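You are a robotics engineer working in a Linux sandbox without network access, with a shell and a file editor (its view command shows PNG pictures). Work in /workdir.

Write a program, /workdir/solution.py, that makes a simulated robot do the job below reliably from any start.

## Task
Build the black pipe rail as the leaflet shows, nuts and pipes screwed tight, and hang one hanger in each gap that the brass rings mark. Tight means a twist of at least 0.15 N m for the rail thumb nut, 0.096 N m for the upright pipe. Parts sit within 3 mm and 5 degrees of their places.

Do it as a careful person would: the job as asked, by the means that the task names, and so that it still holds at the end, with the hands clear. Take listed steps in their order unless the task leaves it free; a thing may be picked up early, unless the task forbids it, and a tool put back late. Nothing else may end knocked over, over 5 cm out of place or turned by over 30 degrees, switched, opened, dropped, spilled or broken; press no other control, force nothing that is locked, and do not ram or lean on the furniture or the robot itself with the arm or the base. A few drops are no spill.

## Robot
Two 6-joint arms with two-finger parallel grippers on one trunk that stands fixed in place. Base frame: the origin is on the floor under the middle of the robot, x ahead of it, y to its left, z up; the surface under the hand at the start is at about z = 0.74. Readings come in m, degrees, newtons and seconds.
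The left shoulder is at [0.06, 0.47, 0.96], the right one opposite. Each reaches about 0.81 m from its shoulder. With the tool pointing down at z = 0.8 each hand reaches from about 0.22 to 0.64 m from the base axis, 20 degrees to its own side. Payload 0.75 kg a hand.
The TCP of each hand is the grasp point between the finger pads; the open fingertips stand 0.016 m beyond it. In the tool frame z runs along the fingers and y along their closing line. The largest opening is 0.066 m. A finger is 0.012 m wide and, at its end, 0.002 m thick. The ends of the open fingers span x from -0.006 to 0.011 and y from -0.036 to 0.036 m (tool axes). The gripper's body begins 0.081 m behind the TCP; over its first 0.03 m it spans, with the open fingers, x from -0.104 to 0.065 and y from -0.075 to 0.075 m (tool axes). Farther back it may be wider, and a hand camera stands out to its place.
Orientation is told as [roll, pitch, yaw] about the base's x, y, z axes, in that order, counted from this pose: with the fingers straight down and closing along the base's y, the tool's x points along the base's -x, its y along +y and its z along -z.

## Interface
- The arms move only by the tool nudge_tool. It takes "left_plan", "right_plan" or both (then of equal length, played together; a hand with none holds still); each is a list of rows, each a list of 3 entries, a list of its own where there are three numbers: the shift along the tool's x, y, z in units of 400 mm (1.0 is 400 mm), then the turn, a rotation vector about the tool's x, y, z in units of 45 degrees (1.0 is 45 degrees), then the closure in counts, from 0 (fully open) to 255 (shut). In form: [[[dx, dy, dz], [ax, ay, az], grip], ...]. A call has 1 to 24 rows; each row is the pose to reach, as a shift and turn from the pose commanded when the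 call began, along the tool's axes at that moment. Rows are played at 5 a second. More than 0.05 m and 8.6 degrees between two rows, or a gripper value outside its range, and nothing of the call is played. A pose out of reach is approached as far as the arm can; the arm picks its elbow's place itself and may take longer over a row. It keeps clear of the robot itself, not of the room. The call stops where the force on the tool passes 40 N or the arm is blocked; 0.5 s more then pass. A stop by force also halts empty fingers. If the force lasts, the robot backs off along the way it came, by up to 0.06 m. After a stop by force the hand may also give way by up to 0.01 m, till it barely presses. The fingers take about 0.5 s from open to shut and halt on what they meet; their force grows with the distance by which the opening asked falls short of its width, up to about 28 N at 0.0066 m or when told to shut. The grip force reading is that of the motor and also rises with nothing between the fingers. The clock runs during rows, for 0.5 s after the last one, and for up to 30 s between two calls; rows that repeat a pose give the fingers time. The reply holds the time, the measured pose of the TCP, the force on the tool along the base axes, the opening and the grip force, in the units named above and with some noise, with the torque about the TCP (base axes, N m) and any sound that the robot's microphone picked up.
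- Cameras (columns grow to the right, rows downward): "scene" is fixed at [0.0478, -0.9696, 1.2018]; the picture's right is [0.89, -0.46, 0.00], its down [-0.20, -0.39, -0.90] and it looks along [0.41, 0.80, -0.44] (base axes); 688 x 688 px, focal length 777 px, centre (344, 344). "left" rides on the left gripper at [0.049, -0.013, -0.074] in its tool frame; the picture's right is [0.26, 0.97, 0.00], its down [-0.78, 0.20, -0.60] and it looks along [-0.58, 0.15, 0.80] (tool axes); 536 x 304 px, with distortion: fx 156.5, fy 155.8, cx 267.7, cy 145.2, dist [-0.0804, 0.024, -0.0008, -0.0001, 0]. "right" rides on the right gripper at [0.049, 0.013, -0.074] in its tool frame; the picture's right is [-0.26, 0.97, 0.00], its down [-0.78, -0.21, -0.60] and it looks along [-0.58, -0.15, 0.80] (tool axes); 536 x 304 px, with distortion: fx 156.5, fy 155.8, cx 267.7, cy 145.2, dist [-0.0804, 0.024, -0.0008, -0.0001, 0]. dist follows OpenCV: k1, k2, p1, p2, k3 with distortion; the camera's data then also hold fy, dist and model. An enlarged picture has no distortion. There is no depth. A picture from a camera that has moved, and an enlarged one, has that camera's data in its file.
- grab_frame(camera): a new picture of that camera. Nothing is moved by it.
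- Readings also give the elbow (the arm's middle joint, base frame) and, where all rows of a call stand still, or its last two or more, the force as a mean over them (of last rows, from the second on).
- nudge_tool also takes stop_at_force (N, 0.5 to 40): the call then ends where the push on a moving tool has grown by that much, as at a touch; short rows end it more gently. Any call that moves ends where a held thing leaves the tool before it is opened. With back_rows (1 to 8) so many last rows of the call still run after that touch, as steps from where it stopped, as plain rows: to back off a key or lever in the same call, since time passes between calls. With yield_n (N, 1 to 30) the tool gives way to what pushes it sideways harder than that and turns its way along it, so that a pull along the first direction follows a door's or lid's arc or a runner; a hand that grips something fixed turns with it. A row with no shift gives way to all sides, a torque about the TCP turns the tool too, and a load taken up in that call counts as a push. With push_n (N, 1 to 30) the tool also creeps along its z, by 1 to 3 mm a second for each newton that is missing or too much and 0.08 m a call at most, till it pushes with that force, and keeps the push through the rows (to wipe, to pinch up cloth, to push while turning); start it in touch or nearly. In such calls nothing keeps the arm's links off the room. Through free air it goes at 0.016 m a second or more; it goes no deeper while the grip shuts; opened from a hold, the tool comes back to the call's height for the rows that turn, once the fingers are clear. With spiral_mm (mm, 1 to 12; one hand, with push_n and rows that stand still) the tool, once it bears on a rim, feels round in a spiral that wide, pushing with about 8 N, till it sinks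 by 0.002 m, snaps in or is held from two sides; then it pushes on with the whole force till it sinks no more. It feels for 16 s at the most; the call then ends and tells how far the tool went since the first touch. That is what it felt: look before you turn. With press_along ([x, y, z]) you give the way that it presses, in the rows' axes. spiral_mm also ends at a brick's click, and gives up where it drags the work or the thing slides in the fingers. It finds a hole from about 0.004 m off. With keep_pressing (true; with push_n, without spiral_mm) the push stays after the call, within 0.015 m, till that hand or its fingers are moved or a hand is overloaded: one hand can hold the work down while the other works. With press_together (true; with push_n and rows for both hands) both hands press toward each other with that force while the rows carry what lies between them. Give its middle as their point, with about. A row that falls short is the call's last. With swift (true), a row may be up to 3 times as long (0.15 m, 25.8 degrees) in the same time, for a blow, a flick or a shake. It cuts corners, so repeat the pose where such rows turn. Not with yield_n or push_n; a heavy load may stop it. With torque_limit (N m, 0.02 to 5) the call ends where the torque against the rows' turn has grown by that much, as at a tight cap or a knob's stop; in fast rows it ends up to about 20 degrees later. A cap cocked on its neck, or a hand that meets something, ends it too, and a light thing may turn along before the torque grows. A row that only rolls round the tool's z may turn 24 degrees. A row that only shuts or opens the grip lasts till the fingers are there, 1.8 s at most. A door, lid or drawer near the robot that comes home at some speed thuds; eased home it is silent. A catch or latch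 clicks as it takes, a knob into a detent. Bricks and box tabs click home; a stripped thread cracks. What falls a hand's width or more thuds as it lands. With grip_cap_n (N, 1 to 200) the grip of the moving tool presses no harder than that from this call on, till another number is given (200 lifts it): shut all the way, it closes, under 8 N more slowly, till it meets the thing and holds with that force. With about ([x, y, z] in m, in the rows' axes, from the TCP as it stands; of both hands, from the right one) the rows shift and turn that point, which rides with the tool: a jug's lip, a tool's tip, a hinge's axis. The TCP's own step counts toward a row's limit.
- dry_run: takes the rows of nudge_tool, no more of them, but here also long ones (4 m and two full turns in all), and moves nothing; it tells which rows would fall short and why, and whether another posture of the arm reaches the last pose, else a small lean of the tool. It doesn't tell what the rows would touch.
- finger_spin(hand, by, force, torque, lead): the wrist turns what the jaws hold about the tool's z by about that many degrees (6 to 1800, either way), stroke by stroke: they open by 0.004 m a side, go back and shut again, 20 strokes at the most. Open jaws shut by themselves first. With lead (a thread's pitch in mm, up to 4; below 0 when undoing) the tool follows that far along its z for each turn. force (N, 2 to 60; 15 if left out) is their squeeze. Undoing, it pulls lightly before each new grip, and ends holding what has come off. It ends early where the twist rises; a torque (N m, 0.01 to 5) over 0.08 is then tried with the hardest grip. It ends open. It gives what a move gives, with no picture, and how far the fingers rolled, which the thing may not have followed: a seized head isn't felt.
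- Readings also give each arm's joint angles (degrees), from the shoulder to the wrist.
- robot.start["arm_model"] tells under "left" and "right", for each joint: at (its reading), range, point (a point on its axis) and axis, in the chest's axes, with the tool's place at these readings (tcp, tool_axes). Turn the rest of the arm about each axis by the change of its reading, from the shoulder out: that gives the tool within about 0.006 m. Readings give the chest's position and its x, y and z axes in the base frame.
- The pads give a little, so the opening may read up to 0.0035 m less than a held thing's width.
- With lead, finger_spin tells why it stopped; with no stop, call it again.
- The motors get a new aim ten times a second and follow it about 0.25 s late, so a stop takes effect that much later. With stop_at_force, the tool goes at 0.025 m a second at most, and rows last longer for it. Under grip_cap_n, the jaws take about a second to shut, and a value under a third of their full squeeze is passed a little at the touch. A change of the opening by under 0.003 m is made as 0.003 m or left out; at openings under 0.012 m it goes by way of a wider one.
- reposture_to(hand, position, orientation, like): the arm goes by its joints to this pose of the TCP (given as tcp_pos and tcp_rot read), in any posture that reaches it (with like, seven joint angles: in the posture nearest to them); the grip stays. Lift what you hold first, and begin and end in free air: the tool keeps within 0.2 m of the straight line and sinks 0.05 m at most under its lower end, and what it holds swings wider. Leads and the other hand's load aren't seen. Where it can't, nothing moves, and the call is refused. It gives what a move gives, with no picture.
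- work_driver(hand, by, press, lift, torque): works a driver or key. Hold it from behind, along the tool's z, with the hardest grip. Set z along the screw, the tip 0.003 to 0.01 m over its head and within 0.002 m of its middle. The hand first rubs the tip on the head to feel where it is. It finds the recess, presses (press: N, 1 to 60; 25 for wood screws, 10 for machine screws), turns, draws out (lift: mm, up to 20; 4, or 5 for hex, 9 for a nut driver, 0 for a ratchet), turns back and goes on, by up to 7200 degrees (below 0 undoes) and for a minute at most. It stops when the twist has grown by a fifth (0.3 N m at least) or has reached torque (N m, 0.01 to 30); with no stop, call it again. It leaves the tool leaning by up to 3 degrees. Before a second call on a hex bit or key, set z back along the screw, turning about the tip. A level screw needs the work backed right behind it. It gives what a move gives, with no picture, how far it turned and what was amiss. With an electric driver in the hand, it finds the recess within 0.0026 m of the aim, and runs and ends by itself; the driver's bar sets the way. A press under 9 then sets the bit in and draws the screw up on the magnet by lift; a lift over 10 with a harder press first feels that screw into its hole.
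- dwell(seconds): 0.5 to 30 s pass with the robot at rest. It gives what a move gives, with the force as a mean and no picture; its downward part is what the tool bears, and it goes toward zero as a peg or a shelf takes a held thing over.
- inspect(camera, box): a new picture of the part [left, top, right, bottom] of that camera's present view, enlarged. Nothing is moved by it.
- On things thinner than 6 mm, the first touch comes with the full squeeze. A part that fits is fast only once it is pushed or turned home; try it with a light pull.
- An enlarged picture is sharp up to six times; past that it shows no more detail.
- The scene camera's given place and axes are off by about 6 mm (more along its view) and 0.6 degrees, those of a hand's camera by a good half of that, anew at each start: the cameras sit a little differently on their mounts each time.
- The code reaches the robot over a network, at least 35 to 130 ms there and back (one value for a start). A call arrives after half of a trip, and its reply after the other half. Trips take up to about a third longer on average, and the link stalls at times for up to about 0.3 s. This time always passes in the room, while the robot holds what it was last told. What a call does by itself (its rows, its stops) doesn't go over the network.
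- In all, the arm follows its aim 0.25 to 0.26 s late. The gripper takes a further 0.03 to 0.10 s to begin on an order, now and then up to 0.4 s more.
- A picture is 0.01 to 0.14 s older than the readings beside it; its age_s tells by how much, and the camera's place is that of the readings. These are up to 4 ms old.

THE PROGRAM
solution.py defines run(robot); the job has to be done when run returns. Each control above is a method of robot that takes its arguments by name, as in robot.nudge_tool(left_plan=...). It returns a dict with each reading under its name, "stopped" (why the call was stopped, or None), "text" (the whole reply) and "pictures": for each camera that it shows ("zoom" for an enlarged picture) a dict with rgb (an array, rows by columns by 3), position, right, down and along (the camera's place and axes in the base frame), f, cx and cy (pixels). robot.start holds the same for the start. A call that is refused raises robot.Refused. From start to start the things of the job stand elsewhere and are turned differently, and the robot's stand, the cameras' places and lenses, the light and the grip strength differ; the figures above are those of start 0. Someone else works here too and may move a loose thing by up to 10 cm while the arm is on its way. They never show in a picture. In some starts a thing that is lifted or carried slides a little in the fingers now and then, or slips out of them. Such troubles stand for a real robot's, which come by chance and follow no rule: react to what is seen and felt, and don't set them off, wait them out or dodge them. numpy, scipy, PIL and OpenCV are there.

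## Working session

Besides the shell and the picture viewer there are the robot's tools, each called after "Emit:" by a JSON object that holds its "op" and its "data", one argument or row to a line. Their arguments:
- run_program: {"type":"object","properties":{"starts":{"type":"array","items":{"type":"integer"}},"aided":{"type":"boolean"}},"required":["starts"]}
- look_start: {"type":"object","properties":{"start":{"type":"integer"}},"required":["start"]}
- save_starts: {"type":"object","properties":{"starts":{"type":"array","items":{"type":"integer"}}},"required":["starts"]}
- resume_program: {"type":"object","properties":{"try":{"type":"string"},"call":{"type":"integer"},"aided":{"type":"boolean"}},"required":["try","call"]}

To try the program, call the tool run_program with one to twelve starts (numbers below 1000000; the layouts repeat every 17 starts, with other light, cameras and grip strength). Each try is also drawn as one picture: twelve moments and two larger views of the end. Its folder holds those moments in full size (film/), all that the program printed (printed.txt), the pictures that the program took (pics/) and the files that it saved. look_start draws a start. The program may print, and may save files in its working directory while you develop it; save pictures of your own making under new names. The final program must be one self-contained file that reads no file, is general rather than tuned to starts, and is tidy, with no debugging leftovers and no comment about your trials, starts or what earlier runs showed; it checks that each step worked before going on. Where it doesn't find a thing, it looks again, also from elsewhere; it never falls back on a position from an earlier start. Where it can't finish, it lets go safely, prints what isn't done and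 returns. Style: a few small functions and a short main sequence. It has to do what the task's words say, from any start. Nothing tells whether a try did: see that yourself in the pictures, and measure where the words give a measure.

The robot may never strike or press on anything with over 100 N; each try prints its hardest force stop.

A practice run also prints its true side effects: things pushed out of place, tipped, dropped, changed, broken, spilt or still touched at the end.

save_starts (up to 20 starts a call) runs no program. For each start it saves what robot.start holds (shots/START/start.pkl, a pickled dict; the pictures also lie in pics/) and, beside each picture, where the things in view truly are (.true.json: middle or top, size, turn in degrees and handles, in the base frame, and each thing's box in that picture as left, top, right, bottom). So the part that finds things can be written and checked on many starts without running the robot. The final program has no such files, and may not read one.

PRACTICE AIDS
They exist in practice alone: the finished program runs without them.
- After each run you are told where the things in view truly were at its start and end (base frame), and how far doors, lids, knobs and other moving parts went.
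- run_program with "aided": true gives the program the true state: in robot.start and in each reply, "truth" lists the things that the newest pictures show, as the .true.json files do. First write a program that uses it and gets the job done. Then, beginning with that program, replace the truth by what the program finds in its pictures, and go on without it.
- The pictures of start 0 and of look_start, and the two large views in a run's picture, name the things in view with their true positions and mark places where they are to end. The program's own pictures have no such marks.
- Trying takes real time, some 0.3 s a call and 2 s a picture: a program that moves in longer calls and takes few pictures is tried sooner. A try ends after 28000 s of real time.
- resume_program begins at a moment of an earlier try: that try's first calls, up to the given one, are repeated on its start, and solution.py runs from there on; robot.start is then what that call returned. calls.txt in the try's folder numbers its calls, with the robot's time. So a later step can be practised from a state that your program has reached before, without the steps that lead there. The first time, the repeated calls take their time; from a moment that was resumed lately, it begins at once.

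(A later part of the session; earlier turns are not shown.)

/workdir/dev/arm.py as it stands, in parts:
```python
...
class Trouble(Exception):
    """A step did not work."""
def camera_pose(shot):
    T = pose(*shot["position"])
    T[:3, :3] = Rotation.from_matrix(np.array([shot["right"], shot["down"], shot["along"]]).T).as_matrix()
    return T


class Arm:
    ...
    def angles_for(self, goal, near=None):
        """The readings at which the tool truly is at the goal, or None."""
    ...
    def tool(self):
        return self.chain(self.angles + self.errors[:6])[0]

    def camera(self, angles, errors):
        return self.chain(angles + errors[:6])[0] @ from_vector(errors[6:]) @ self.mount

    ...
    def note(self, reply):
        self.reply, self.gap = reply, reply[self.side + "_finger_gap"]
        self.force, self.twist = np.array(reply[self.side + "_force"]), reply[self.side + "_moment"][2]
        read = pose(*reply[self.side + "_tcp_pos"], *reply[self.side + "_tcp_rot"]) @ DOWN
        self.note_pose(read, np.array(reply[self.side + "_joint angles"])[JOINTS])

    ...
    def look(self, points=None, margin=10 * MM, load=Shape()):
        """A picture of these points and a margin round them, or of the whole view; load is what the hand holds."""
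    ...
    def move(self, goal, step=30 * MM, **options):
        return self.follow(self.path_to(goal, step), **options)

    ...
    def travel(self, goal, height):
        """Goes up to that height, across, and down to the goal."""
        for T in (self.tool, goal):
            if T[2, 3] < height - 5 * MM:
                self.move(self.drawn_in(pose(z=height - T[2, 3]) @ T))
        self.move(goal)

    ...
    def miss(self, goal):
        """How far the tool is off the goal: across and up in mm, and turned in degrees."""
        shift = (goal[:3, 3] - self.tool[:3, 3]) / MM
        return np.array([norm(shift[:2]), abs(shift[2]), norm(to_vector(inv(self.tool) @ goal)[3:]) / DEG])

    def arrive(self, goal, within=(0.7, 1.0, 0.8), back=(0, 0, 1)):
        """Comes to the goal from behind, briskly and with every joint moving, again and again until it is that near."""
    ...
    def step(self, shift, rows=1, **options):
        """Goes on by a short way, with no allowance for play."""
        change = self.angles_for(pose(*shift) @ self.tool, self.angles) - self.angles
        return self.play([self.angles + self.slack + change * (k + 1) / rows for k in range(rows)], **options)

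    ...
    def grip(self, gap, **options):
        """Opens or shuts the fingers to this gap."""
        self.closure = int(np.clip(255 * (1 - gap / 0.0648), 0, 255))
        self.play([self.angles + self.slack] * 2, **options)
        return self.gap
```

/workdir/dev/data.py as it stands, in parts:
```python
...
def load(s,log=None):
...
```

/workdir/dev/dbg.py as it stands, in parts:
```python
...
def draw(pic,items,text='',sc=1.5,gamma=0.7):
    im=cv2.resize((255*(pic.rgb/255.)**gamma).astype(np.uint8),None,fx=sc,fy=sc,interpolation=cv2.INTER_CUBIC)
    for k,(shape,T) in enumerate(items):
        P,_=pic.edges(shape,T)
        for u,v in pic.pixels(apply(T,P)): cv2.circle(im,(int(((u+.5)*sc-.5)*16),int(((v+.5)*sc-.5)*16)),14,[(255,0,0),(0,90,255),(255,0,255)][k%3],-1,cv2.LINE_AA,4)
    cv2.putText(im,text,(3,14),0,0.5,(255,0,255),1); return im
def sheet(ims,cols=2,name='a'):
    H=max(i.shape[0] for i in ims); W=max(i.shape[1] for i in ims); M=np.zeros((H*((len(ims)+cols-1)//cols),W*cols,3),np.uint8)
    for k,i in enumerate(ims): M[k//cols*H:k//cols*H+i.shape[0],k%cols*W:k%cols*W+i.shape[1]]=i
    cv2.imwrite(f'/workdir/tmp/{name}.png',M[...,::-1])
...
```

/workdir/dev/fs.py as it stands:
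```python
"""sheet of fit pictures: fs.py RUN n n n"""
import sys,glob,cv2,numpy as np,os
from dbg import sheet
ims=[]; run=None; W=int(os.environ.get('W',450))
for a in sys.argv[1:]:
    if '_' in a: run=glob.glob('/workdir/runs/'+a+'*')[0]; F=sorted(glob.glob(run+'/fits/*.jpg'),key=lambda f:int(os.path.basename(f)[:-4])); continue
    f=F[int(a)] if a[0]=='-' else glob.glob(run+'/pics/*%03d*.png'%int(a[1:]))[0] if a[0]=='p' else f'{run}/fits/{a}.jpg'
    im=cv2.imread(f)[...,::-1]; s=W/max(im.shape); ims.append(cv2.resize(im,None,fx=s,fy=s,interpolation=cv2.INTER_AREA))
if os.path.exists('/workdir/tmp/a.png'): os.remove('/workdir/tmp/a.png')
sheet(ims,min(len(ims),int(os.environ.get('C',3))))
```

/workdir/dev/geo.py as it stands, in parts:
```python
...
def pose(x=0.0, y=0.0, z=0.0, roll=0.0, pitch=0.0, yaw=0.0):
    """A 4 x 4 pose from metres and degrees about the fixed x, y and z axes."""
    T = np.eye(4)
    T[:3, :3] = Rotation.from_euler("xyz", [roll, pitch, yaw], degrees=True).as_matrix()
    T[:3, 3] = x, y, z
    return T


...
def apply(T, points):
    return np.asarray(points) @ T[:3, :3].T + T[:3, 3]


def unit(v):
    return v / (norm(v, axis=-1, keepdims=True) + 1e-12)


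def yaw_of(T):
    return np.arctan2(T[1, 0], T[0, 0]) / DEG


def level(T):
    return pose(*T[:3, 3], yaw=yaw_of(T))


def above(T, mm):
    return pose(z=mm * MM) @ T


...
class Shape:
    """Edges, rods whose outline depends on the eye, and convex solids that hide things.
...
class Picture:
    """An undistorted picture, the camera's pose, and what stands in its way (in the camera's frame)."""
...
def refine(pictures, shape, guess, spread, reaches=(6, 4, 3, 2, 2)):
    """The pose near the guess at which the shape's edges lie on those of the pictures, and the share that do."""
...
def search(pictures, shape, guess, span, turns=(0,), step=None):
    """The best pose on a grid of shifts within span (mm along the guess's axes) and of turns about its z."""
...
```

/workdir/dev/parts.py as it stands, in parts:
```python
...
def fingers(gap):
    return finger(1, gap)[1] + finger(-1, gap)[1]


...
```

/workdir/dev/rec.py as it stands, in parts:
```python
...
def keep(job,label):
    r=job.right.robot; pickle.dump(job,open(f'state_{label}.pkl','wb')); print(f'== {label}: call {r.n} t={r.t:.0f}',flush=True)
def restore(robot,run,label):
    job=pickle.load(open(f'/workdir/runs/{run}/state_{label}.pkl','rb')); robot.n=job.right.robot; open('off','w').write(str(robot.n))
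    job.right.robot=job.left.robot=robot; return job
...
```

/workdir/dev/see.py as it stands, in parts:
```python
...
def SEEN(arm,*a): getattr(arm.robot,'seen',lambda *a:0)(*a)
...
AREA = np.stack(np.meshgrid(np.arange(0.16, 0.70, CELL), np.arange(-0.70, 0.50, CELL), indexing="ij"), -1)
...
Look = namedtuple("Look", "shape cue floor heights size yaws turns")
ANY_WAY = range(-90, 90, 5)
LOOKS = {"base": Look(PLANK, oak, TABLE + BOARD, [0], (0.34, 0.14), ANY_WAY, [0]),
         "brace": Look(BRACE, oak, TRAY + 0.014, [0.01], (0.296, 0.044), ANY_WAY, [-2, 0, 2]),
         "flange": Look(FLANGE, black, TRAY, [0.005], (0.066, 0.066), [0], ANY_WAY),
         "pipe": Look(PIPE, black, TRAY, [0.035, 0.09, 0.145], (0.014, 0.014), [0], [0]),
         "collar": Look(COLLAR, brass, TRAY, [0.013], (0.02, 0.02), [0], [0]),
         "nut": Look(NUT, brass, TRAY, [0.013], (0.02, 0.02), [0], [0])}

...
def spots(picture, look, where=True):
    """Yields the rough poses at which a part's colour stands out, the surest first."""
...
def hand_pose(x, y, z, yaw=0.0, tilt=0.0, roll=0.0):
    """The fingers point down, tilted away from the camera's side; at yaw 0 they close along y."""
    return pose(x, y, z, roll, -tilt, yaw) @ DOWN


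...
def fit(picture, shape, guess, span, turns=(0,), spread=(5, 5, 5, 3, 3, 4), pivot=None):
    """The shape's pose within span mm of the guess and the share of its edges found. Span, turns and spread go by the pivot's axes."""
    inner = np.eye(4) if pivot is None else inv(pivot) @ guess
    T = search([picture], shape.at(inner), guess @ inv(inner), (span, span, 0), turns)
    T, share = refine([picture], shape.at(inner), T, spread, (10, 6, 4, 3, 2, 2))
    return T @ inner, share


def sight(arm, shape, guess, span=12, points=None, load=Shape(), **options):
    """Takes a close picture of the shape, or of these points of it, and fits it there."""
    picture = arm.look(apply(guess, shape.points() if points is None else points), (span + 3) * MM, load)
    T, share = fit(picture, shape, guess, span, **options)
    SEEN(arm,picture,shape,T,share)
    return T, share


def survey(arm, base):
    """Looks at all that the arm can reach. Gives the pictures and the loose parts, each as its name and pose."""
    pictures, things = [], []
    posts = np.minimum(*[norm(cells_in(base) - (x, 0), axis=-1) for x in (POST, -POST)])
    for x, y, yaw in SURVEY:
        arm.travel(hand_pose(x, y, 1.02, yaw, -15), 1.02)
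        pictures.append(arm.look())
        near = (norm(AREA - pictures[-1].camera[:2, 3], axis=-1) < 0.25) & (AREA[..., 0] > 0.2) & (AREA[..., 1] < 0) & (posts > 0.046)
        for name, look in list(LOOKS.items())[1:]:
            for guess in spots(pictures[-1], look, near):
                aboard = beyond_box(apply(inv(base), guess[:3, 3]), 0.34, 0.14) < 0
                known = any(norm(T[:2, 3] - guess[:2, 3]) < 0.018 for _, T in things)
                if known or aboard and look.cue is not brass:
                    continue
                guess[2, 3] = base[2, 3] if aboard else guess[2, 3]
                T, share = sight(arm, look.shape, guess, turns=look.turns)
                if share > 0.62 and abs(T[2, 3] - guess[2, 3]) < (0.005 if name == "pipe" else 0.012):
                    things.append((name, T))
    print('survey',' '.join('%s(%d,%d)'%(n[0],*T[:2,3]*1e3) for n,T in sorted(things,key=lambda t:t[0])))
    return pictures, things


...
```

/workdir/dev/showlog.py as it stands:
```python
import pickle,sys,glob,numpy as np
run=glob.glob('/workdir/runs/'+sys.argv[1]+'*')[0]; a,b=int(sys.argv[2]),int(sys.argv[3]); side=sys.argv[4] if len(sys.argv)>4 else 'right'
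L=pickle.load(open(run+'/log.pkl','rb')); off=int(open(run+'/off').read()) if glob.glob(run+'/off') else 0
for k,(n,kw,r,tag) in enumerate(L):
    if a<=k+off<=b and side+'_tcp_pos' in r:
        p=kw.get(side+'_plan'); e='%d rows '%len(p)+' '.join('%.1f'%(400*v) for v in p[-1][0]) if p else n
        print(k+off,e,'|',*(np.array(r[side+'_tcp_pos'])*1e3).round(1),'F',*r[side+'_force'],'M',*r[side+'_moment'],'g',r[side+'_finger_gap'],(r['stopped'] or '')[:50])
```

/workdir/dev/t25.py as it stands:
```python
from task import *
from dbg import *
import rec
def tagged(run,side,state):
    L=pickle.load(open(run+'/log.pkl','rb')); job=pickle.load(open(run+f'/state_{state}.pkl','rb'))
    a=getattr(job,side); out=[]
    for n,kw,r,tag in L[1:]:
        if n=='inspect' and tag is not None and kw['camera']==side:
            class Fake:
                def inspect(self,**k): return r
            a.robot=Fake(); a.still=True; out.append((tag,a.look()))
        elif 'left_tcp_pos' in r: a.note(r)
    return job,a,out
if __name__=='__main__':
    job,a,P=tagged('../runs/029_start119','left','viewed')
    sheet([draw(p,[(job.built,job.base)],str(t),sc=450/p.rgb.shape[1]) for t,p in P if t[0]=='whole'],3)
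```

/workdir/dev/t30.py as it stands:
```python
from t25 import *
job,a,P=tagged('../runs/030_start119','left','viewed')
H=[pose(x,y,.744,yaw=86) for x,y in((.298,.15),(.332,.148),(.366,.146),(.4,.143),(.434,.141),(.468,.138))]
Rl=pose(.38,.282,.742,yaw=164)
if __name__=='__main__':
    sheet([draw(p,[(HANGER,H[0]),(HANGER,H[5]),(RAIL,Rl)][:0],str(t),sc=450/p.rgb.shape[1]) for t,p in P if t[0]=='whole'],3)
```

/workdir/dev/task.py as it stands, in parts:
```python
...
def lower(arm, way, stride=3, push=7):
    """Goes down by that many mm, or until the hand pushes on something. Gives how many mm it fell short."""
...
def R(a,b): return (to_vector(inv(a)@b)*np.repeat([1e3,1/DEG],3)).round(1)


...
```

View /workdir/tmp/a.png

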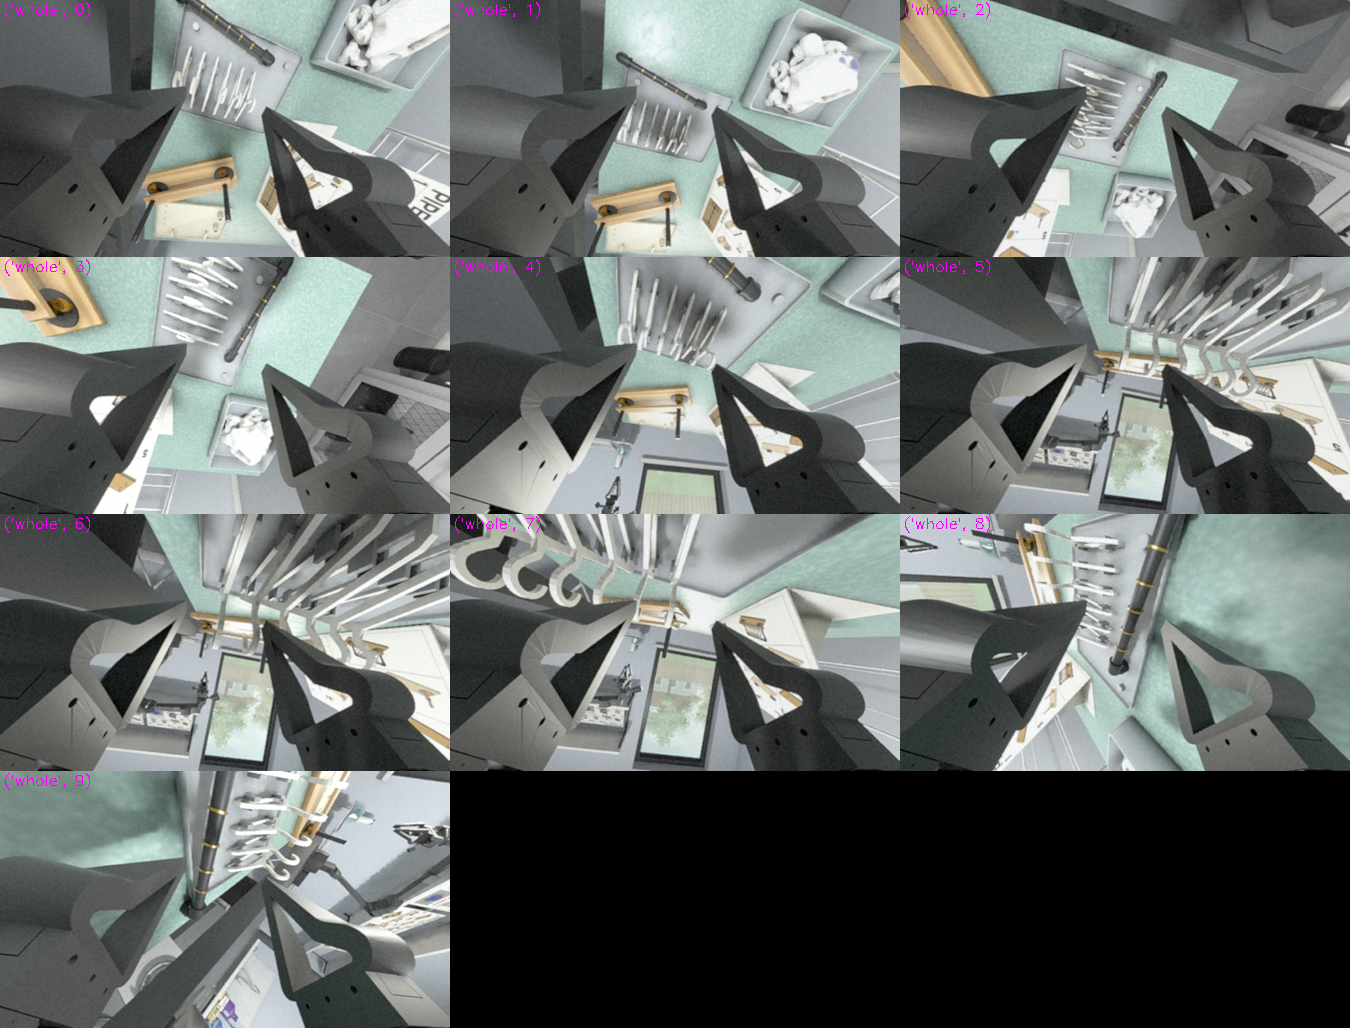

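```bash
cd /workdir/dev; cat > t31.py <<'E'
from t30 import *
import time
D={t:p for t,p in P}; ims=[]
for k in range(5):
    p=D['top',k]; t=time.time()
    T=search([D['whole',k]],RAIL,pose(.4,.28,.744),(200,200,0),range(-40,41,2)); T,s=refine([p],RAIL,T,(5,5,3,2,2,3),(10,6,4,3,2,2))
    print(k,'rail',R(Rl@pose(yaw=180),T),'%.2f'%s,round(time.time()-t,1)); t=time.time()
    T2=search([p],HANGER,pose(.4,.15,.744,yaw=90),(150,200,0),range(-6,7,3),step=1.5); T2,s=refine([p],HANGER,T2,(5,5,3,2,2,3),(6,4,3,2,2))
    h=min(H,key=lambda h:norm((h-T2)[:2,3])); print('   hanger',h[0,3],R(h,T2),'%.2f'%s,round(time.time()-t,1))
    print('   ',[(R(h,T)[:3].tolist(),round(s,2)) for h in H for T,s in [fit(p,HANGER,h,10)]])
    ims.append(draw(p,[(RAIL,T),(HANGER,T2)],str(k),sc=660/p.rgb.shape[1]))
sheet(ims,2)
E
python t31.py
```

```text
0 rail [ -2.6 -10.    1.8   0.3  -0.3   2.7] 0.34 9.3
   hanger 0.366 [-2.9  5.1  0.5  0.2 -0.  -0.3] 0.90 2.9
    [([-4.9, 5.8, -0.7], np.float64(0.72)), ([-3.0, 5.2, -1.0], np.float64(0.67)), ([-2.4, 5.1, 1.3], np.float64(0.93)), ([-2.3, 4.5, -0.9], np.float64(0.64)), ([-3.2, 4.0, -0.9], np.float64(0.66)), ([-3.3, 4.8, 0.1], np.float64(0.53))]
1 rail [-2.2 -5.1  1.3 -0.1 -0.1 -0.1] 0.56 10.1
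   hanger 0.366 [-7.6  4.9  0.1 -0.8  0.  -0.6] 0.83 2.1
    [([-3.9, 5.2, -0.3], np.float64(0.61)), ([-6.6, 6.2, 0.5], np.float64(0.73)), ([-5.8, 4.9, 0.2], np.float64(0.84)), ([-5.0, 4.5, 0.0], np.float64(0.65)), ([-4.9, 4.2, -0.4], np.float64(0.65)), ([-3.4, 4.1, -0.0], np.float64(0.67))]
2 rail [-1.9 -5.3  1.7  0.8 -0.3  0.1] 0.49 9.3
   hanger 0.4 [-5.5  2.6 -0.1  0.9  0.1  0.8] 0.56 2.9
    [([-3.4, 4.2, -0.8], np.float64(0.67)), ([-3.2, 3.7, -1.0], np.float64(0.65)), ([-4.9, 4.0, 0.1], np.float64(0.71)), ([-4.3, 3.2, -0.4], np.float64(0.54)), ([-3.0, 3.4, -0.9], np.float64(0.46)), ([-7.6, 3.1, 0.0], np.float64(0.49))]
3 rail [-2.4 -4.9  0.7  0.9 -0.3  0.1] 0.57 10.2
   hanger 0.434 [ 3.7  4.9  0.5 -0.2 -0.1 -0.1] 0.85 2.9
    [([-5.2, -0.5, -0.2], np.float64(0.5)), ([-4.6, 4.6, 1.5], np.float64(0.57)), ([-4.5, 5.1, 0.4], np.float64(0.63)), ([-4.4, 5.2, -1.2], np.float64(0.65)), ([-5.7, 4.9, 1.8], np.float64(0.91)), ([-3.0, 4.6, -1.2], np.float64(0.66))]
4 rail [-2.2 -4.7  0.5  0.3 -0.3 -0. ] 0.63 5.0
   hanger 0.434 [-6.6  3.6 -1.2 -0.1  0.5 -0.7] 0.58 3.3
    [([-4.9, 5.3, -1.8], np.float64(0.58)), ([-5.8, 4.7, -0.3], np.float64(0.66)), ([-0.2, 4.5, 0.8], np.float64(0.71)), ([-5.1, 4.0, -0.1], np.float64(0.7)), ([-6.2, 3.6, -1.1], np.float64(0.57)), ([-4.1, 3.2, 0.1], np.float64(0.43))]
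```

View /workdir/tmp/a.png

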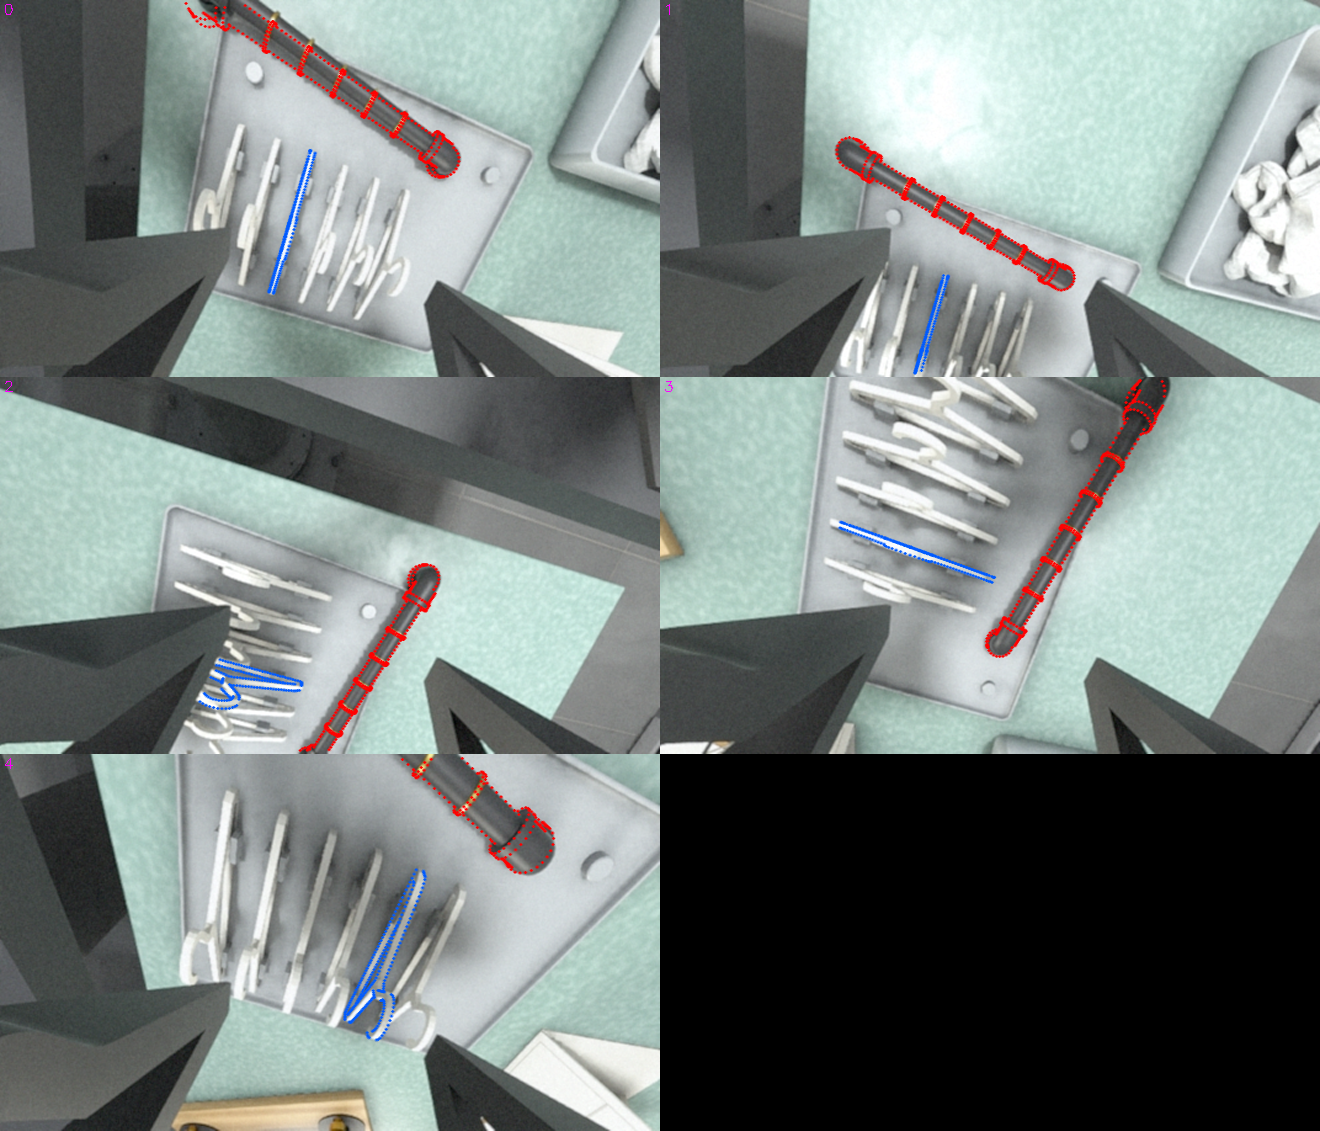

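```bash
cd /workdir/dev
python - <<'E'
def sub(f,a,b,n=1):
    s=open(f).read(); assert a in s,(f,a); open(f,'w').write(s.replace(a,b,n))
sub('see.py','''         "nut": Look(NUT, brass, TRAY, [0.013], (0.02, 0.02), [0], [0])}''','''         "nut": Look(NUT, brass, TRAY, [0.013], (0.02, 0.02), [0], [0]),
         "rail": Look(RAIL, black, TRAY, [0.028], (0.27, 0.018), ANY_WAY, [-2, 0, 2])}''')
sub('see.py','list(LOOKS.items())[1:]:','list(LOOKS.items())[1:-1]:')
E
cat > left.py <<'E'
from task import *

# ---------------------------------------------------------------- the left hand's work, watched by the right camera

LOOKOUTS = [(0.38, 0.22, -90), (0.44, 0.30, -90), (0.34, 0.14, -90), (0.36, 0.24, 0), (0.46, 0.16, 0)]
TOP = SEAT + 156 * MM
HIGH = 1.0


def backed(tool, mm):
    return tool @ pose(z=-mm * MM)


def find_rail(arm):
    for x, y, yaw in LOOKOUTS:
        arm.travel(hand_pose(x, y, 1.02, yaw, -5), 1.02)
        for guess in spots(arm.look(), LOOKS["rail"], (AREA[..., 0] > 0.24) & (AREA[..., 1] > 0)):
            T, share = sight(arm, RAIL, guess, 20, turns=(-2, 0, 2))
            print('rail',(T[:3,3]*1e3).round(1),'%.1f %.2f'%(yaw_of(T),share))
            if share > 0.45:
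                return T
    raise Trouble("the rail is not to be seen")


def find_hangers(arm):
    """The hangers that stand in the row, from the robot's side on."""
    for x, y, yaw in LOOKOUTS:
        arm.travel(hand_pose(x, y, 1.02, yaw, -5), 1.02)
        middle = pose(0.39, 0.15, TRAY, yaw=90)
        picture = arm.look(apply(middle, [(0.14 * i, 0.2 * j, 0) for i in (1, -1) for j in (1, -1)]))
        T, share = fit(picture, HANGER, search([picture], HANGER, middle, (160, 220, 0), range(-9, 10, 3), 1.5), 4)
        row = [fit(picture, HANGER, T @ pose(y=0.034 * k), 8, spread=(5, 3, 1, 1, 0.5, 1)) for k in range(5, -6, -1)]
        print('row',(T[:3,3]*1e3).round(1),'%.2f'%share,np.round([s for _,s in row],2)); SEEN(arm,picture,HANGER,T,share)
        if share > 0.55:
            return [T for T, share in row if share > 0.45]
    raise Trouble("no hanger is to be seen")


def watch_from(job, x, azimuth, tilt):
    """Aims the right camera at the rail's place, x along it."""
    view = job.base @ hand_pose(0, 0, 0, azimuth, tilt)
    eye = apply(job.base, (x, 0, TOP)) - 0.26 * view[:3, :3] @ unit(np.array([-0.18, 0, 1]))
    view[:3, 3] += eye - (view @ job.right.mount)[:3, 3]
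    job.right.travel(view, HIGH)
    hand = fingers(job.left.gap).at(inv(job.right.tool) @ inv(job.across) @ job.left.tool)
    points = job.built.points()
    T, share = sight(job.right, job.built, job.base, 6, points[points[:, 2] > 0.06], hand, spread=(3, 3, 3, 0.2, 0.2, 0.5))
    print('  watch',R(job.base,T),'%.2f'%share)
    if share < 0.4:
        raise Trouble("the base is not where it was")
    job.base = T


def watched(job, shape, held, spread):
    """Where the part truly sits in the left hand."""
    hand = inv(job.across) @ job.left.tool
    screen = (fingers(job.left.gap).at(hand) + job.built.at(job.base)).at(inv(job.right.tool))
    job.right.still = False
    T, share = sight(job.right, shape, hand @ held, 8, load=screen, turns=np.arange(-8, 9), spread=spread, pivot=hand @ pose(z=10 * MM, roll=90))
    print('  watched',R(hand@held,T),'%.2f'%share,'at',R(job.base,T))
    if share < 0.4:
        raise Trouble("the part is not in the left hand")
    return inv(hand) @ T


def left_goal(job, place, held):
    return job.across @ job.base @ place @ inv(held)


def take_left(arm, T, hand, width):
    """Closes in along the fingers, grips and lifts. Gives the part's pose in the hand."""
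    arm.move(T @ hand, 8 * MM); print('  miss',arm.miss(T@hand).round(1),end='')
    arm.move(T @ hand, 8 * MM); print(arm.miss(T@hand).round(1),arm.force)
    arm.grip(0)
    held = inv(arm.tool) @ T
    arm.move(above(arm.tool, 40), 8 * MM); print('  lifted',arm.gap,arm.force)
    if abs(arm.gap / MM - width) > 3:
        raise Trouble("the left hand is empty")
    return held


def fetch_rail(job):
    arm, T = job.left, find_rail(job.left)
    hand = pose(0.018, 0, 0.028, roll=-55) @ DOWN @ pose(z=-7 * MM)
    arm.grip(0.027)
    arm.travel(backed(level(T) @ hand, 40), HIGH)
    T0=T
    T, share = sight(arm, RAIL, T, 8, spread=(2, 3, 3, 1, 0.5, 1)); print('  near',R(T0,T),'%.2f'%share)
    if share < 0.4:
        raise Trouble("the rail is no longer where it was")
    return take_left(arm, T, hand, 16.5)


def fetch_hanger(job, T):
    arm = job.left
    hand = hand_pose(-3 * MM, 0, 56 * MM, 180, 50) @ pose(-3 * MM, 0, -16 * MM)
    arm.grip(0.018)
    arm.travel(backed(level(T) @ pose(0.02, 0.06, 0.03) @ hand, 40), 0.95)
    T0=T
    T, share = sight(arm, HANGER, T, 8, spread=(5, 2, 2, 1, 0.5, 1)); print('  side',R(T0,T),'%.2f'%share)
    if share < 0.4:
        raise Trouble("the hanger is no longer where it was")
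    arm.move(backed(T @ hand, 40))
    T0=T
    T, share = sight(arm, HANGER, T, 3, spread=(0.5, 2, 1, 1, 0.3, 1)); print('  near',R(T0,T),'%.2f'%share)
    return take_left(arm, T, hand, 4.5)
E
cat > ../solution.py <<'E'
import sys; sys.path.insert(0,'/workdir/dev')
from exp import wrap, say
from rec import keep, restore, rebuilt
from left import *
@wrap
def run(robot):
    job=restore(robot,'030_start119','cal'); job.right.note(robot.start); job.left.note(robot.start)
    a=job.left
    held=fetch_rail(job); keep(job,'rail')
    watch_from(job,0,60,40)
    a.travel(left_goal(job,pose(z=TOP+.02),held),HIGH)
    held=watched(job,RAIL,held,(3,3,2,1,3,3))
    a.arrive(left_goal(job,pose(z=TOP+.002),held)); print(a.miss(left_goal(job,pose(z=TOP+.002),held)))
    held=watched(job,RAIL,held,(3,3,2,1,3,3))
    for k in range(3):
        lower(a,7,push=12); held=watched(job,RAIL,held,(3,3,2,1,3,3))
    a.grip(.027); a.move(backed(a.tool,50),10*MM)
    T,s=sight(job.right,RAIL,inv(job.across)@backed(a.tool,-50)@held); print(R(job.base,T),s)
    keep(job,'placed')
E
python -c "
from left import *
import pickle
job=pickle.load(open('../runs/030_start119/state_cal.pkl','rb'))
for x,az,t in((0,60,40),(.081,40,50),(-.081,40,50),(-.081,50,50)):
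    view = job.base @ hand_pose(0, 0, 0, az, t)
    eye = apply(job.base, (x, 0, TOP)) - 0.26 * view[:3, :3] @ unit(np.array([-0.18, 0, 1]))
    view[:3, 3] += eye - (view @ job.right.mount)[:3, 3]; print(view[:3,3].round(3),job.right.angles_for(view))
"
```

```text
[ 0.38  -0.324  1.059] [  3.64893908  -7.85835742 107.97621462  40.69433683  77.72656068
 -90.58671886]
[ 0.403 -0.304  1.037] [  5.54886851 -10.94404152 120.41846586  54.27878121  55.77920899
 -86.68600808]
[ 0.259 -0.377  1.037] [-18.61151317 -39.80741834 141.95454025  51.0288737   78.68085626
 -95.65944026]
[ 0.283 -0.382  1.037] [ -17.69007997  -28.25330432  135.08219724   50.18195837   82.51724246
 -104.95724618]
```

Emit:
{"op": "resume_program", "data": {
  "try": "030_start119",
  "call": 1607
}}

```text
start 119: the program ran to its end; ended at 2336 s after 57 calls; force stops 0; side effects: none; picture: runs/031_start119/film.png
truly, at the start (base frame, m): oak base middle [0.408, -0.157, 0.761], turned -91.0 degrees; pipe flange middle [0.372, -0.4, 0.752], turned -90.0 degrees; brass collar middle [0.436, -0.395, 0.754], turned 93.0 degrees; pipe flange middle [0.372, -0.492, 0.752], turned -90.0 degrees; brass collar middle [0.47, -0.459, 0.754], turned -47.0 degrees; oak brace middle [0.42, -0.564, 0.763], turned 0.0 degrees; top rail middle [0.38, 0.282, 0.763], turned 164.0 degrees; small hanger middle [0.298, 0.15, 0.796], turned -4.0 degrees; small hanger middle [0.332, 0.148, 0.796], turned -4.0 degrees; small hanger middle [0.366, 0.146, 0.796], turned -4.0 degrees; small hanger middle [0.4, 0.143, 0.796], turned -4.0 degrees; small hanger middle [0.434, 0.141, 0.796], turned -4.0 degrees; small hanger middle [0.468, 0.138, 0.796], turned -4.0 degrees; rail thumb nut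 middle [0.295, -0.381, 0.754], turned -90.0 degrees; rail thumb nut middle [0.275, -0.273, 0.75], turned 144.0 degrees; upright pipe middle [0.535, -0.4, 0.819], turned -90.0 degrees
truly, at the end (base frame, m): oak base middle [0.373, -0.207, 0.761], turned -153.0 degrees; pipe flange middle [0.484, -0.149, 0.77], turned 27.0 degrees; brass collar middle [0.485, -0.149, 0.789], turned 119.0 degrees; pipe flange middle [0.261, -0.263, 0.77], turned 27.0 degrees; brass collar middle [0.261, -0.264, 0.789], turned -5.0 degrees; oak brace middle [0.373, -0.208, 0.804], turned 27.0 degrees; top rail middle [0.371, -0.203, 0.925], turned -153.0 degrees; small hanger middle [0.298, 0.15, 0.796], turned -4.0 degrees; small hanger middle [0.332, 0.148, 0.796], turned -4.0 degrees; small hanger middle [0.366, 0.146, 0.796], turned -4.0 degrees; small hanger middle [0.4, 0.143, 0.796], turned -4.0 degrees; small hanger middle [0.434, 0.141, 0.796], turned -4.0 degrees; small hanger middle [0.468, 0.138, 0.796], turned -4.0 degrees; rail thumb nut middle [0.249, -0.239, 0.777], turned 165.0 degrees; rail thumb nut middle [0.471, -0.125, 0.777], turned -53.0 degrees; upright pipe middle [0.484, -0.149, 0.842], turned -62.0 degrees
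== placed: call 1664 t=2336
```

```bash
cd /workdir; cat runs/031_start119/out.txt; W=440 C=3 python dev/fs.py 031_start119 $(cut -d' ' -f1 runs/031_start119/fits.txt)
```

```text
rail [376.4 278.7 743.4] -16.0 0.58
  near [ 0.9 -0.6 -0.6 -0.  -0.  -0.1] 0.60
  miss [1.7 2.2 0.5][1.6 0.6 0.4] [ 7.2  0.3 -6.1]
  lifted 0.0163 [ 7.3 -1.3 -8.7]
== rail: call 1621 t=2286
  watch [-0.4  0.3 -0.7  0.1 -0.  -0.3] 0.80
  watched [-0.1  0.9 -0.7 -0.3 -0.5 -0. ] 0.73 at [  1.1  -2.8 183.8  -1.8  -0.4   0.6]
[0.71 2.4  0.25]
  watched [ 0.6  0.2  0.2 -0.  -0.3  0.2] 0.73 at [  1.3   0.4 161.8   0.1  -0.3   0.4]
  lower 7.0 left -0.2 [ 0.7 -3.   0.7]
  watched [-0.7 -0.  -0.9  0.   0.2 -0. ] 0.73 at [  0.8   0.2 153.9  -0.    0.2   0.5]
  lower 7.0 left -4.1 [ 2.9 -6.9  1.1]
  watched [-0.1  0.6  0.9  0.2  0.2 -0.5] 0.73 at [  0.8   0.7 143.6   0.1   0.3  -0.1]
  lower 7.0 left 5.2 [-0.2  1.2  6. ]
  watched [-0.1 -0.2  0.8  0.3  0.1  0. ] 0.74 at [  0.7  -2.2 142.7  -0.7   0.3   0. ]
[ -6.7  -3.3 128.8   0.    2.4   2.4] 0.19932213171550897
== placed: call 1664 t=2336
```

View /workdir/tmp/a.png

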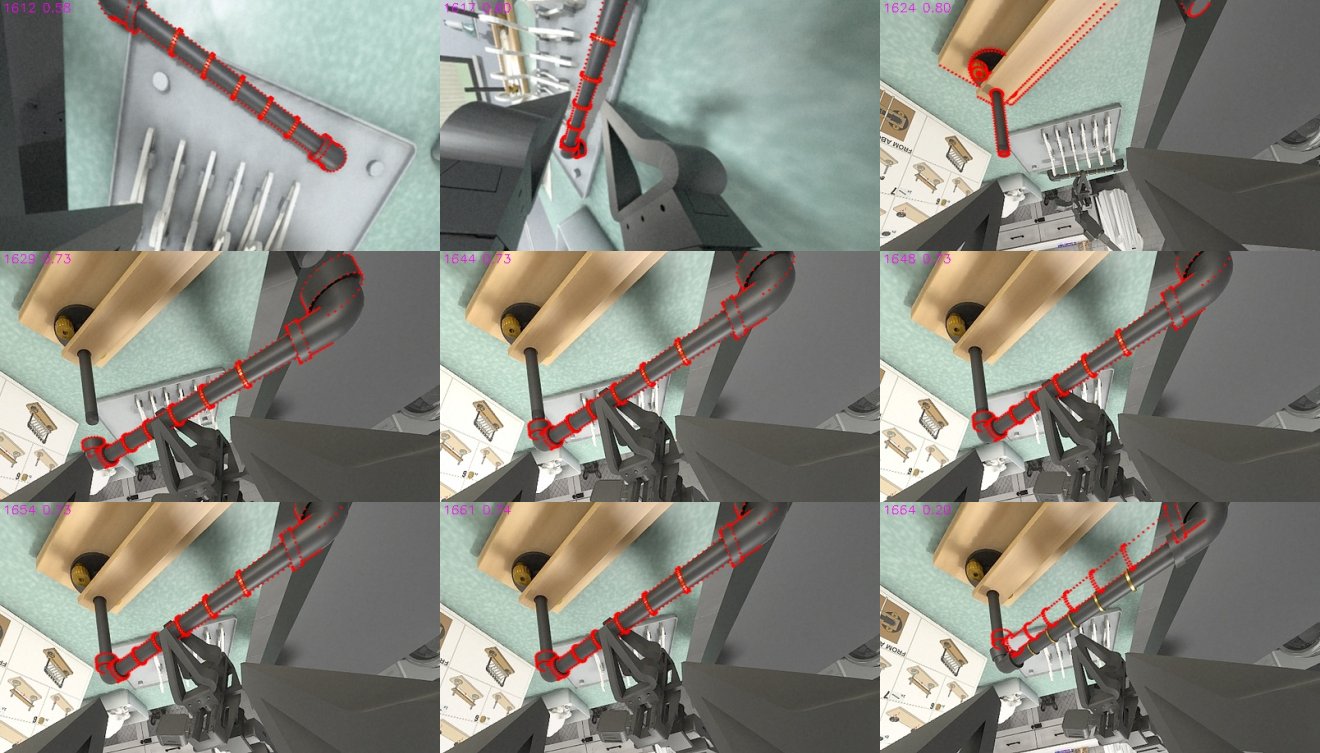

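```bash
cd /workdir; ls runs/031_start119/ runs/031_start119/film | tr '\n' ' '; tail -8 runs/031_start119/calls.txt | cut -c1-200; python dev/showlog.py 031_start119 46 58 left | cut -c1-220; python - <<'E'
import cv2,glob,numpy as np
F=sorted(glob.glob('/workdir/runs/031_start119/pics/*.png'))[-2:]
cv2.imwrite('/workdir/tmp/a.png',np.hstack([cv2.resize(cv2.imread(f),(688,400)) for f in F]))
E
```

```text
runs/031_start119/: calls.txt film film.png fits fits.txt log.pkl off out.txt pics printed.txt solution.py state_placed.pkl state_rail.pkl  runs/031_start119/film: 00_2217s.png 01_2217s.png 02_2217s.png 03_2334s.png 04_2334s.png 05_2334s.png 06_2334s.png 07_2334s.png 08_2334s.png 09_2336s.png 10_2336s.png 11_2336s.png 1657 2330.0 s nudge_tool
1658 2330.8 s nudge_tool
1659 2331.7 s nudge_tool
1660 2332.7 s dwell
1661 2332.8 s inspect
1662 2334.1 s nudge_tool
1663 2335.9 s nudge_tool
1664 2336.0 s inspect
```

View /workdir/tmp/a.png

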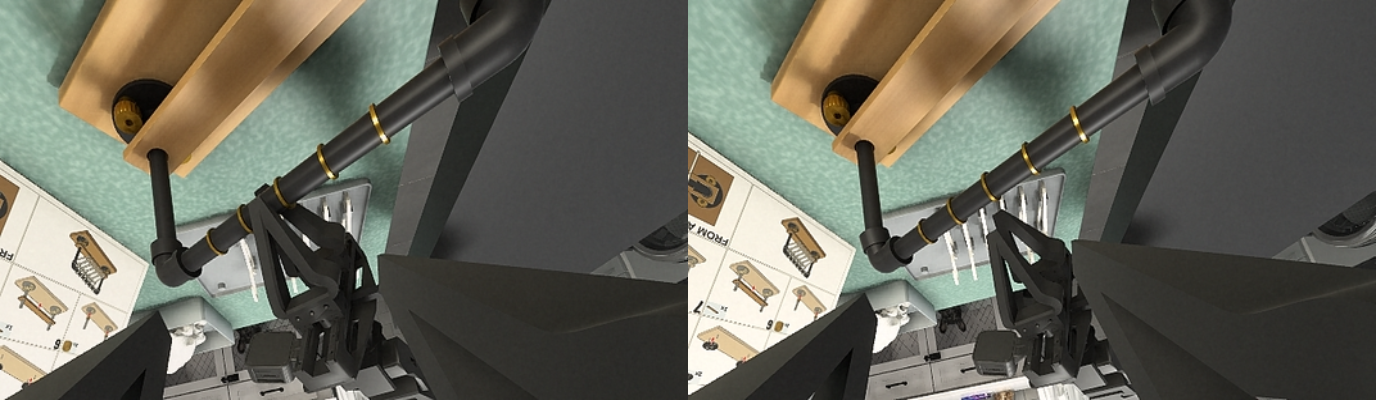

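```bash
cd /workdir/dev; cat > pic.py <<'E'
"""loads a saved picture of a run as the program saw it"""
from left import *
from dbg import *
import rec,json,glob
def state(run,label): return pickle.load(open(glob.glob(f'/workdir/runs/{run}*')[0]+f'/state_{label}.pkl','rb'))
def pics(run): return sorted(glob.glob(glob.glob(f'/workdir/runs/{run}*')[0]+'/pics/*.png'),key=lambda f:int(f.split('/')[-1].split('_')[0]))
def saved(a,f,screen=Shape()):
    J=json.load(open(f[:-3]+'json')); J=J.get('camera',J) if isinstance(J.get('camera'),dict) else J
    shot={k:(np.array(v) if isinstance(v,list) else v) for k,v in J.items()}; shot['rgb']=cv2.imread(f)[...,::-1].copy()
    read=pose(*-a.lens_offset)@camera_pose(shot)@inv(a.mount); e=a.errors; a.errors=0*e; q=a.angles_for(read); a.errors=e
    return Picture(shot,a.camera(q,e),screen)
E
cat > t32.py <<'E'
from pic import *
job=state('031','placed'); F=pics('031'); print(open(F[-1][:-3]+'json').read()[:600]); ims=[]
for f in F[-3:]:
    p=saved(job.right,f)
    T,s=fit(p,RAIL,job.base@pose(z=.143),6,spread=(3,3,3,8,1,1)); print(R(job.base,T),s)
    B,s=fit(p,job.built,job.base,4,spread=(3,3,3,1,1,1)); print('  base',R(job.base,B),s)
    ims.append(draw(p,[(RAIL,T)],sc=1))
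sheet(ims[1:],2)
E
python t32.py
```

```text
{"position": [0.3632, -0.4055, 1.085], "right": [-0.9512, 0.2557, 0.1729], "down": [0.2275, 0.2018, 0.9527], "along": [0.2087, 0.9455, -0.2502], "f": 257.2, "cx": 212.5, "cy": 256.1, "age_s": 0.033}
[  0.8   1.5 143.7   1.8   0.2  -0.2] 0.7094138848365915
  base [ 0.7  0.8 -2.1  0.5 -0.4  0. ] 0.7456214482104281
[  0.8  -1.  142.6   1.4   0.1  -0.2] 0.710655909189819
  base [ 0.7 -0.1 -1.6  0.6 -0.2  0.1] 0.7550772657381137
[  0.2   1.  143.6  -9.7   0.   -0.3] 0.7188408671102694
  base [ 0.6  0.4 -1.7  0.4 -0.3 -0. ] 0.706718518993096
```

```bash
cd /workdir; ls runs/001*/pics | head -20; ls tmp | head -50; python - <<'E'
import json
print(json.dumps(json.load(open('/workdir/shots/0/pics/000_scene.true.json')))[:300]); print(json.load(open('/workdir/shots/0/pics/000_scene.true.json')).keys())
print([t for t in json.load(open('/workdir/shots/0/pics/000_scene.true.json'))['things'] if 'rail' in t['name'] or 'pipe' in t['name']])
E
```

```text
D0.pkl
D13.pkl
D4.pkl
G.pkl
S100.pkl
S101.pkl
S102.pkl
S103.pkl
S104.pkl
S105.pkl
S106.pkl
S107.pkl
S108.pkl
S109.pkl
S110.pkl
S111.pkl
S112.pkl
S113.pkl
S114.pkl
S115.pkl
S116.pkl
a.png
b.png
cal0.pkl
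cal100.pkl
cal101.pkl
cal102.pkl
cal103.pkl
cal104.pkl
cal105.pkl
cal106.pkl
cal107.pkl
cal108.pkl
cal109.pkl
cal110.pkl
cal111.pkl
cal112.pkl
cal113.pkl
cal114.pkl
cal115.pkl
cal116.pkl
cal13.pkl
cal4.pkl
fing.pkl
m.py
m0.png
m1.png
m2.png
mont.py
o1
{"time_s": 0.0, "things": [{"name": "oak base", "centre": [0.408, -0.157, 0.761], "size": [0.34, 0.14, 0.043], "yaw": -91.0, "tilt": 0, "foot_top_z": [0.74, 0.783], "box": [213, 302, 422, 447]}, {"name": "pipe flange", "centre": [0.372, -0.4, 0.752], "size": [0.076, 0.076, 0.017], "yaw": -90.0, "til
dict_keys(['time_s', 'things'])
[{'name': 'pipe flange', 'centre': [0.372, -0.4, 0.752], 'size': [0.076, 0.076, 0.017], 'yaw': -90.0, 'tilt': 0, 'foot_top_z': [0.744, 0.761], 'box': [337, 449, 413, 496]}, {'name': 'pipe flange', 'centre': [0.372, -0.492, 0.752], 'size': [0.076, 0.076, 0.017], 'yaw': -90.0, 'tilt': 0, 'foot_top_z': [0.744, 0.761], 'box': [382, 496, 466, 552]}, {'name': 'top rail', 'centre': [0.38, 0.282, 0.763], 'size': [0.278, 0.028, 0.041], 'yaw': 164.0, 'tilt': 1, 'foot_top_z': [0.74, 0.786], 'box': [101, 241, 266, 278]}, {'name': 'rail thumb nut', 'centre': [0.295, -0.381, 0.754], 'size': [0.024, 0.024, 0.021], 'yaw': -90.0, 'tilt': 0, 'foot_top_z': [0.744, 0.765], 'box': [285, 460, 309, 489]}, {'name': 'rail thumb nut', 'centre': [0.275, -0.273, 0.75], 'size': [0.024, 0.024, 0.021], 'yaw': 144.0, 'tilt': 0, 'foot_top_z': [0.74, 0.761], 'box': [228, 418, 251, 444]}, {'name': 'upright pipe', 'centre': [0.535, -0.4, 0.819], 'size': [0.017, 0.017, 0.15], 'yaw': -90.0, 'tilt': 0, 'foot_top_z': [0.744, 0.894], 'box': [498, 306, 525, 417]}]ls: cannot access 'runs/001*/pics': No such file or directory
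```

View /workdir/start0/pics/000_scene.png

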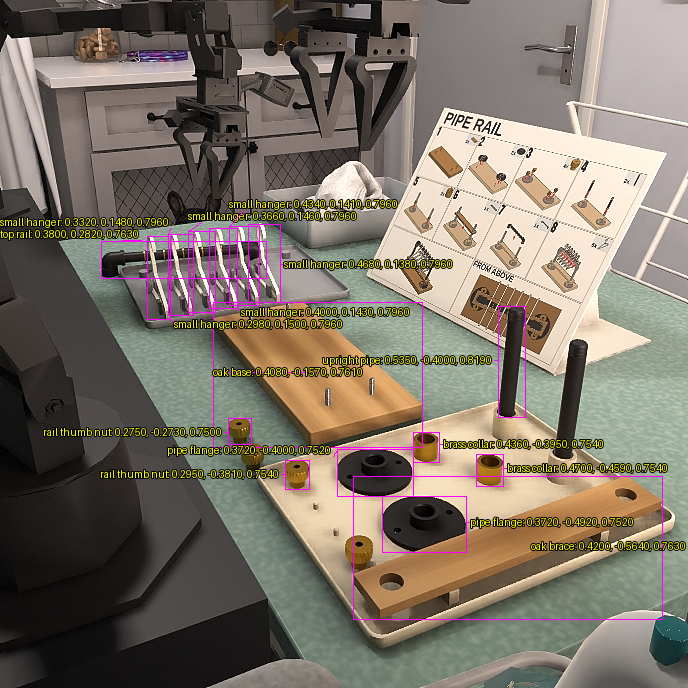

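```bash
cd /workdir; cat > solution.py <<'E'
import sys; sys.path.insert(0,'/workdir/dev')
from exp import wrap, say
from rec import keep, restore, rebuilt
from left import *
@wrap
def run(robot):
    job=restore(robot,'031_start119','rail'); job.right.note(robot.start); job.left.note(robot.start)
    a=job.left; held=inv(pose(0.018, 0, 0.028, roll=-55) @ DOWN @ pose(z=-7 * MM))
    def tr():
        r=robot.inspect(camera='scene',box=[0,0,688,688]); return [(t['centre'],t['tilt']) for t in r.get('truth',[]) if t['name'] in('top rail','oak base')]
    watch_from(job,0,70,40)
    a.travel(left_goal(job,pose(z=TOP+.02),held),HIGH)
    held=watched(job,RAIL,held,(3,3,2,1,3,3))
    a.arrive(left_goal(job,pose(z=TOP+.002),held),(1,2.5,.8))
    held=watched(job,RAIL,held,(3,3,2,1,3,3))
    lower(a,16,push=12); held=watched(job,RAIL,held,(3,3,2,1,3,3)); print(tr()); keep(job,'down')
    for k in range(8):
        a.step((0,0,-.003)); print(a.force,a.reply['left_moment'],R(job.across@job.base,a.tool@held),tr())
        if a.force[2]>28: break
    held=watched(job,RAIL,held,(3,3,2,1,3,3))
    for k in range(k+5):
        a.step((0,0,.003)); print(a.force,a.reply['left_moment'],R(job.across@job.base,a.tool@held),tr())
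E
```

```text
(no output)
```

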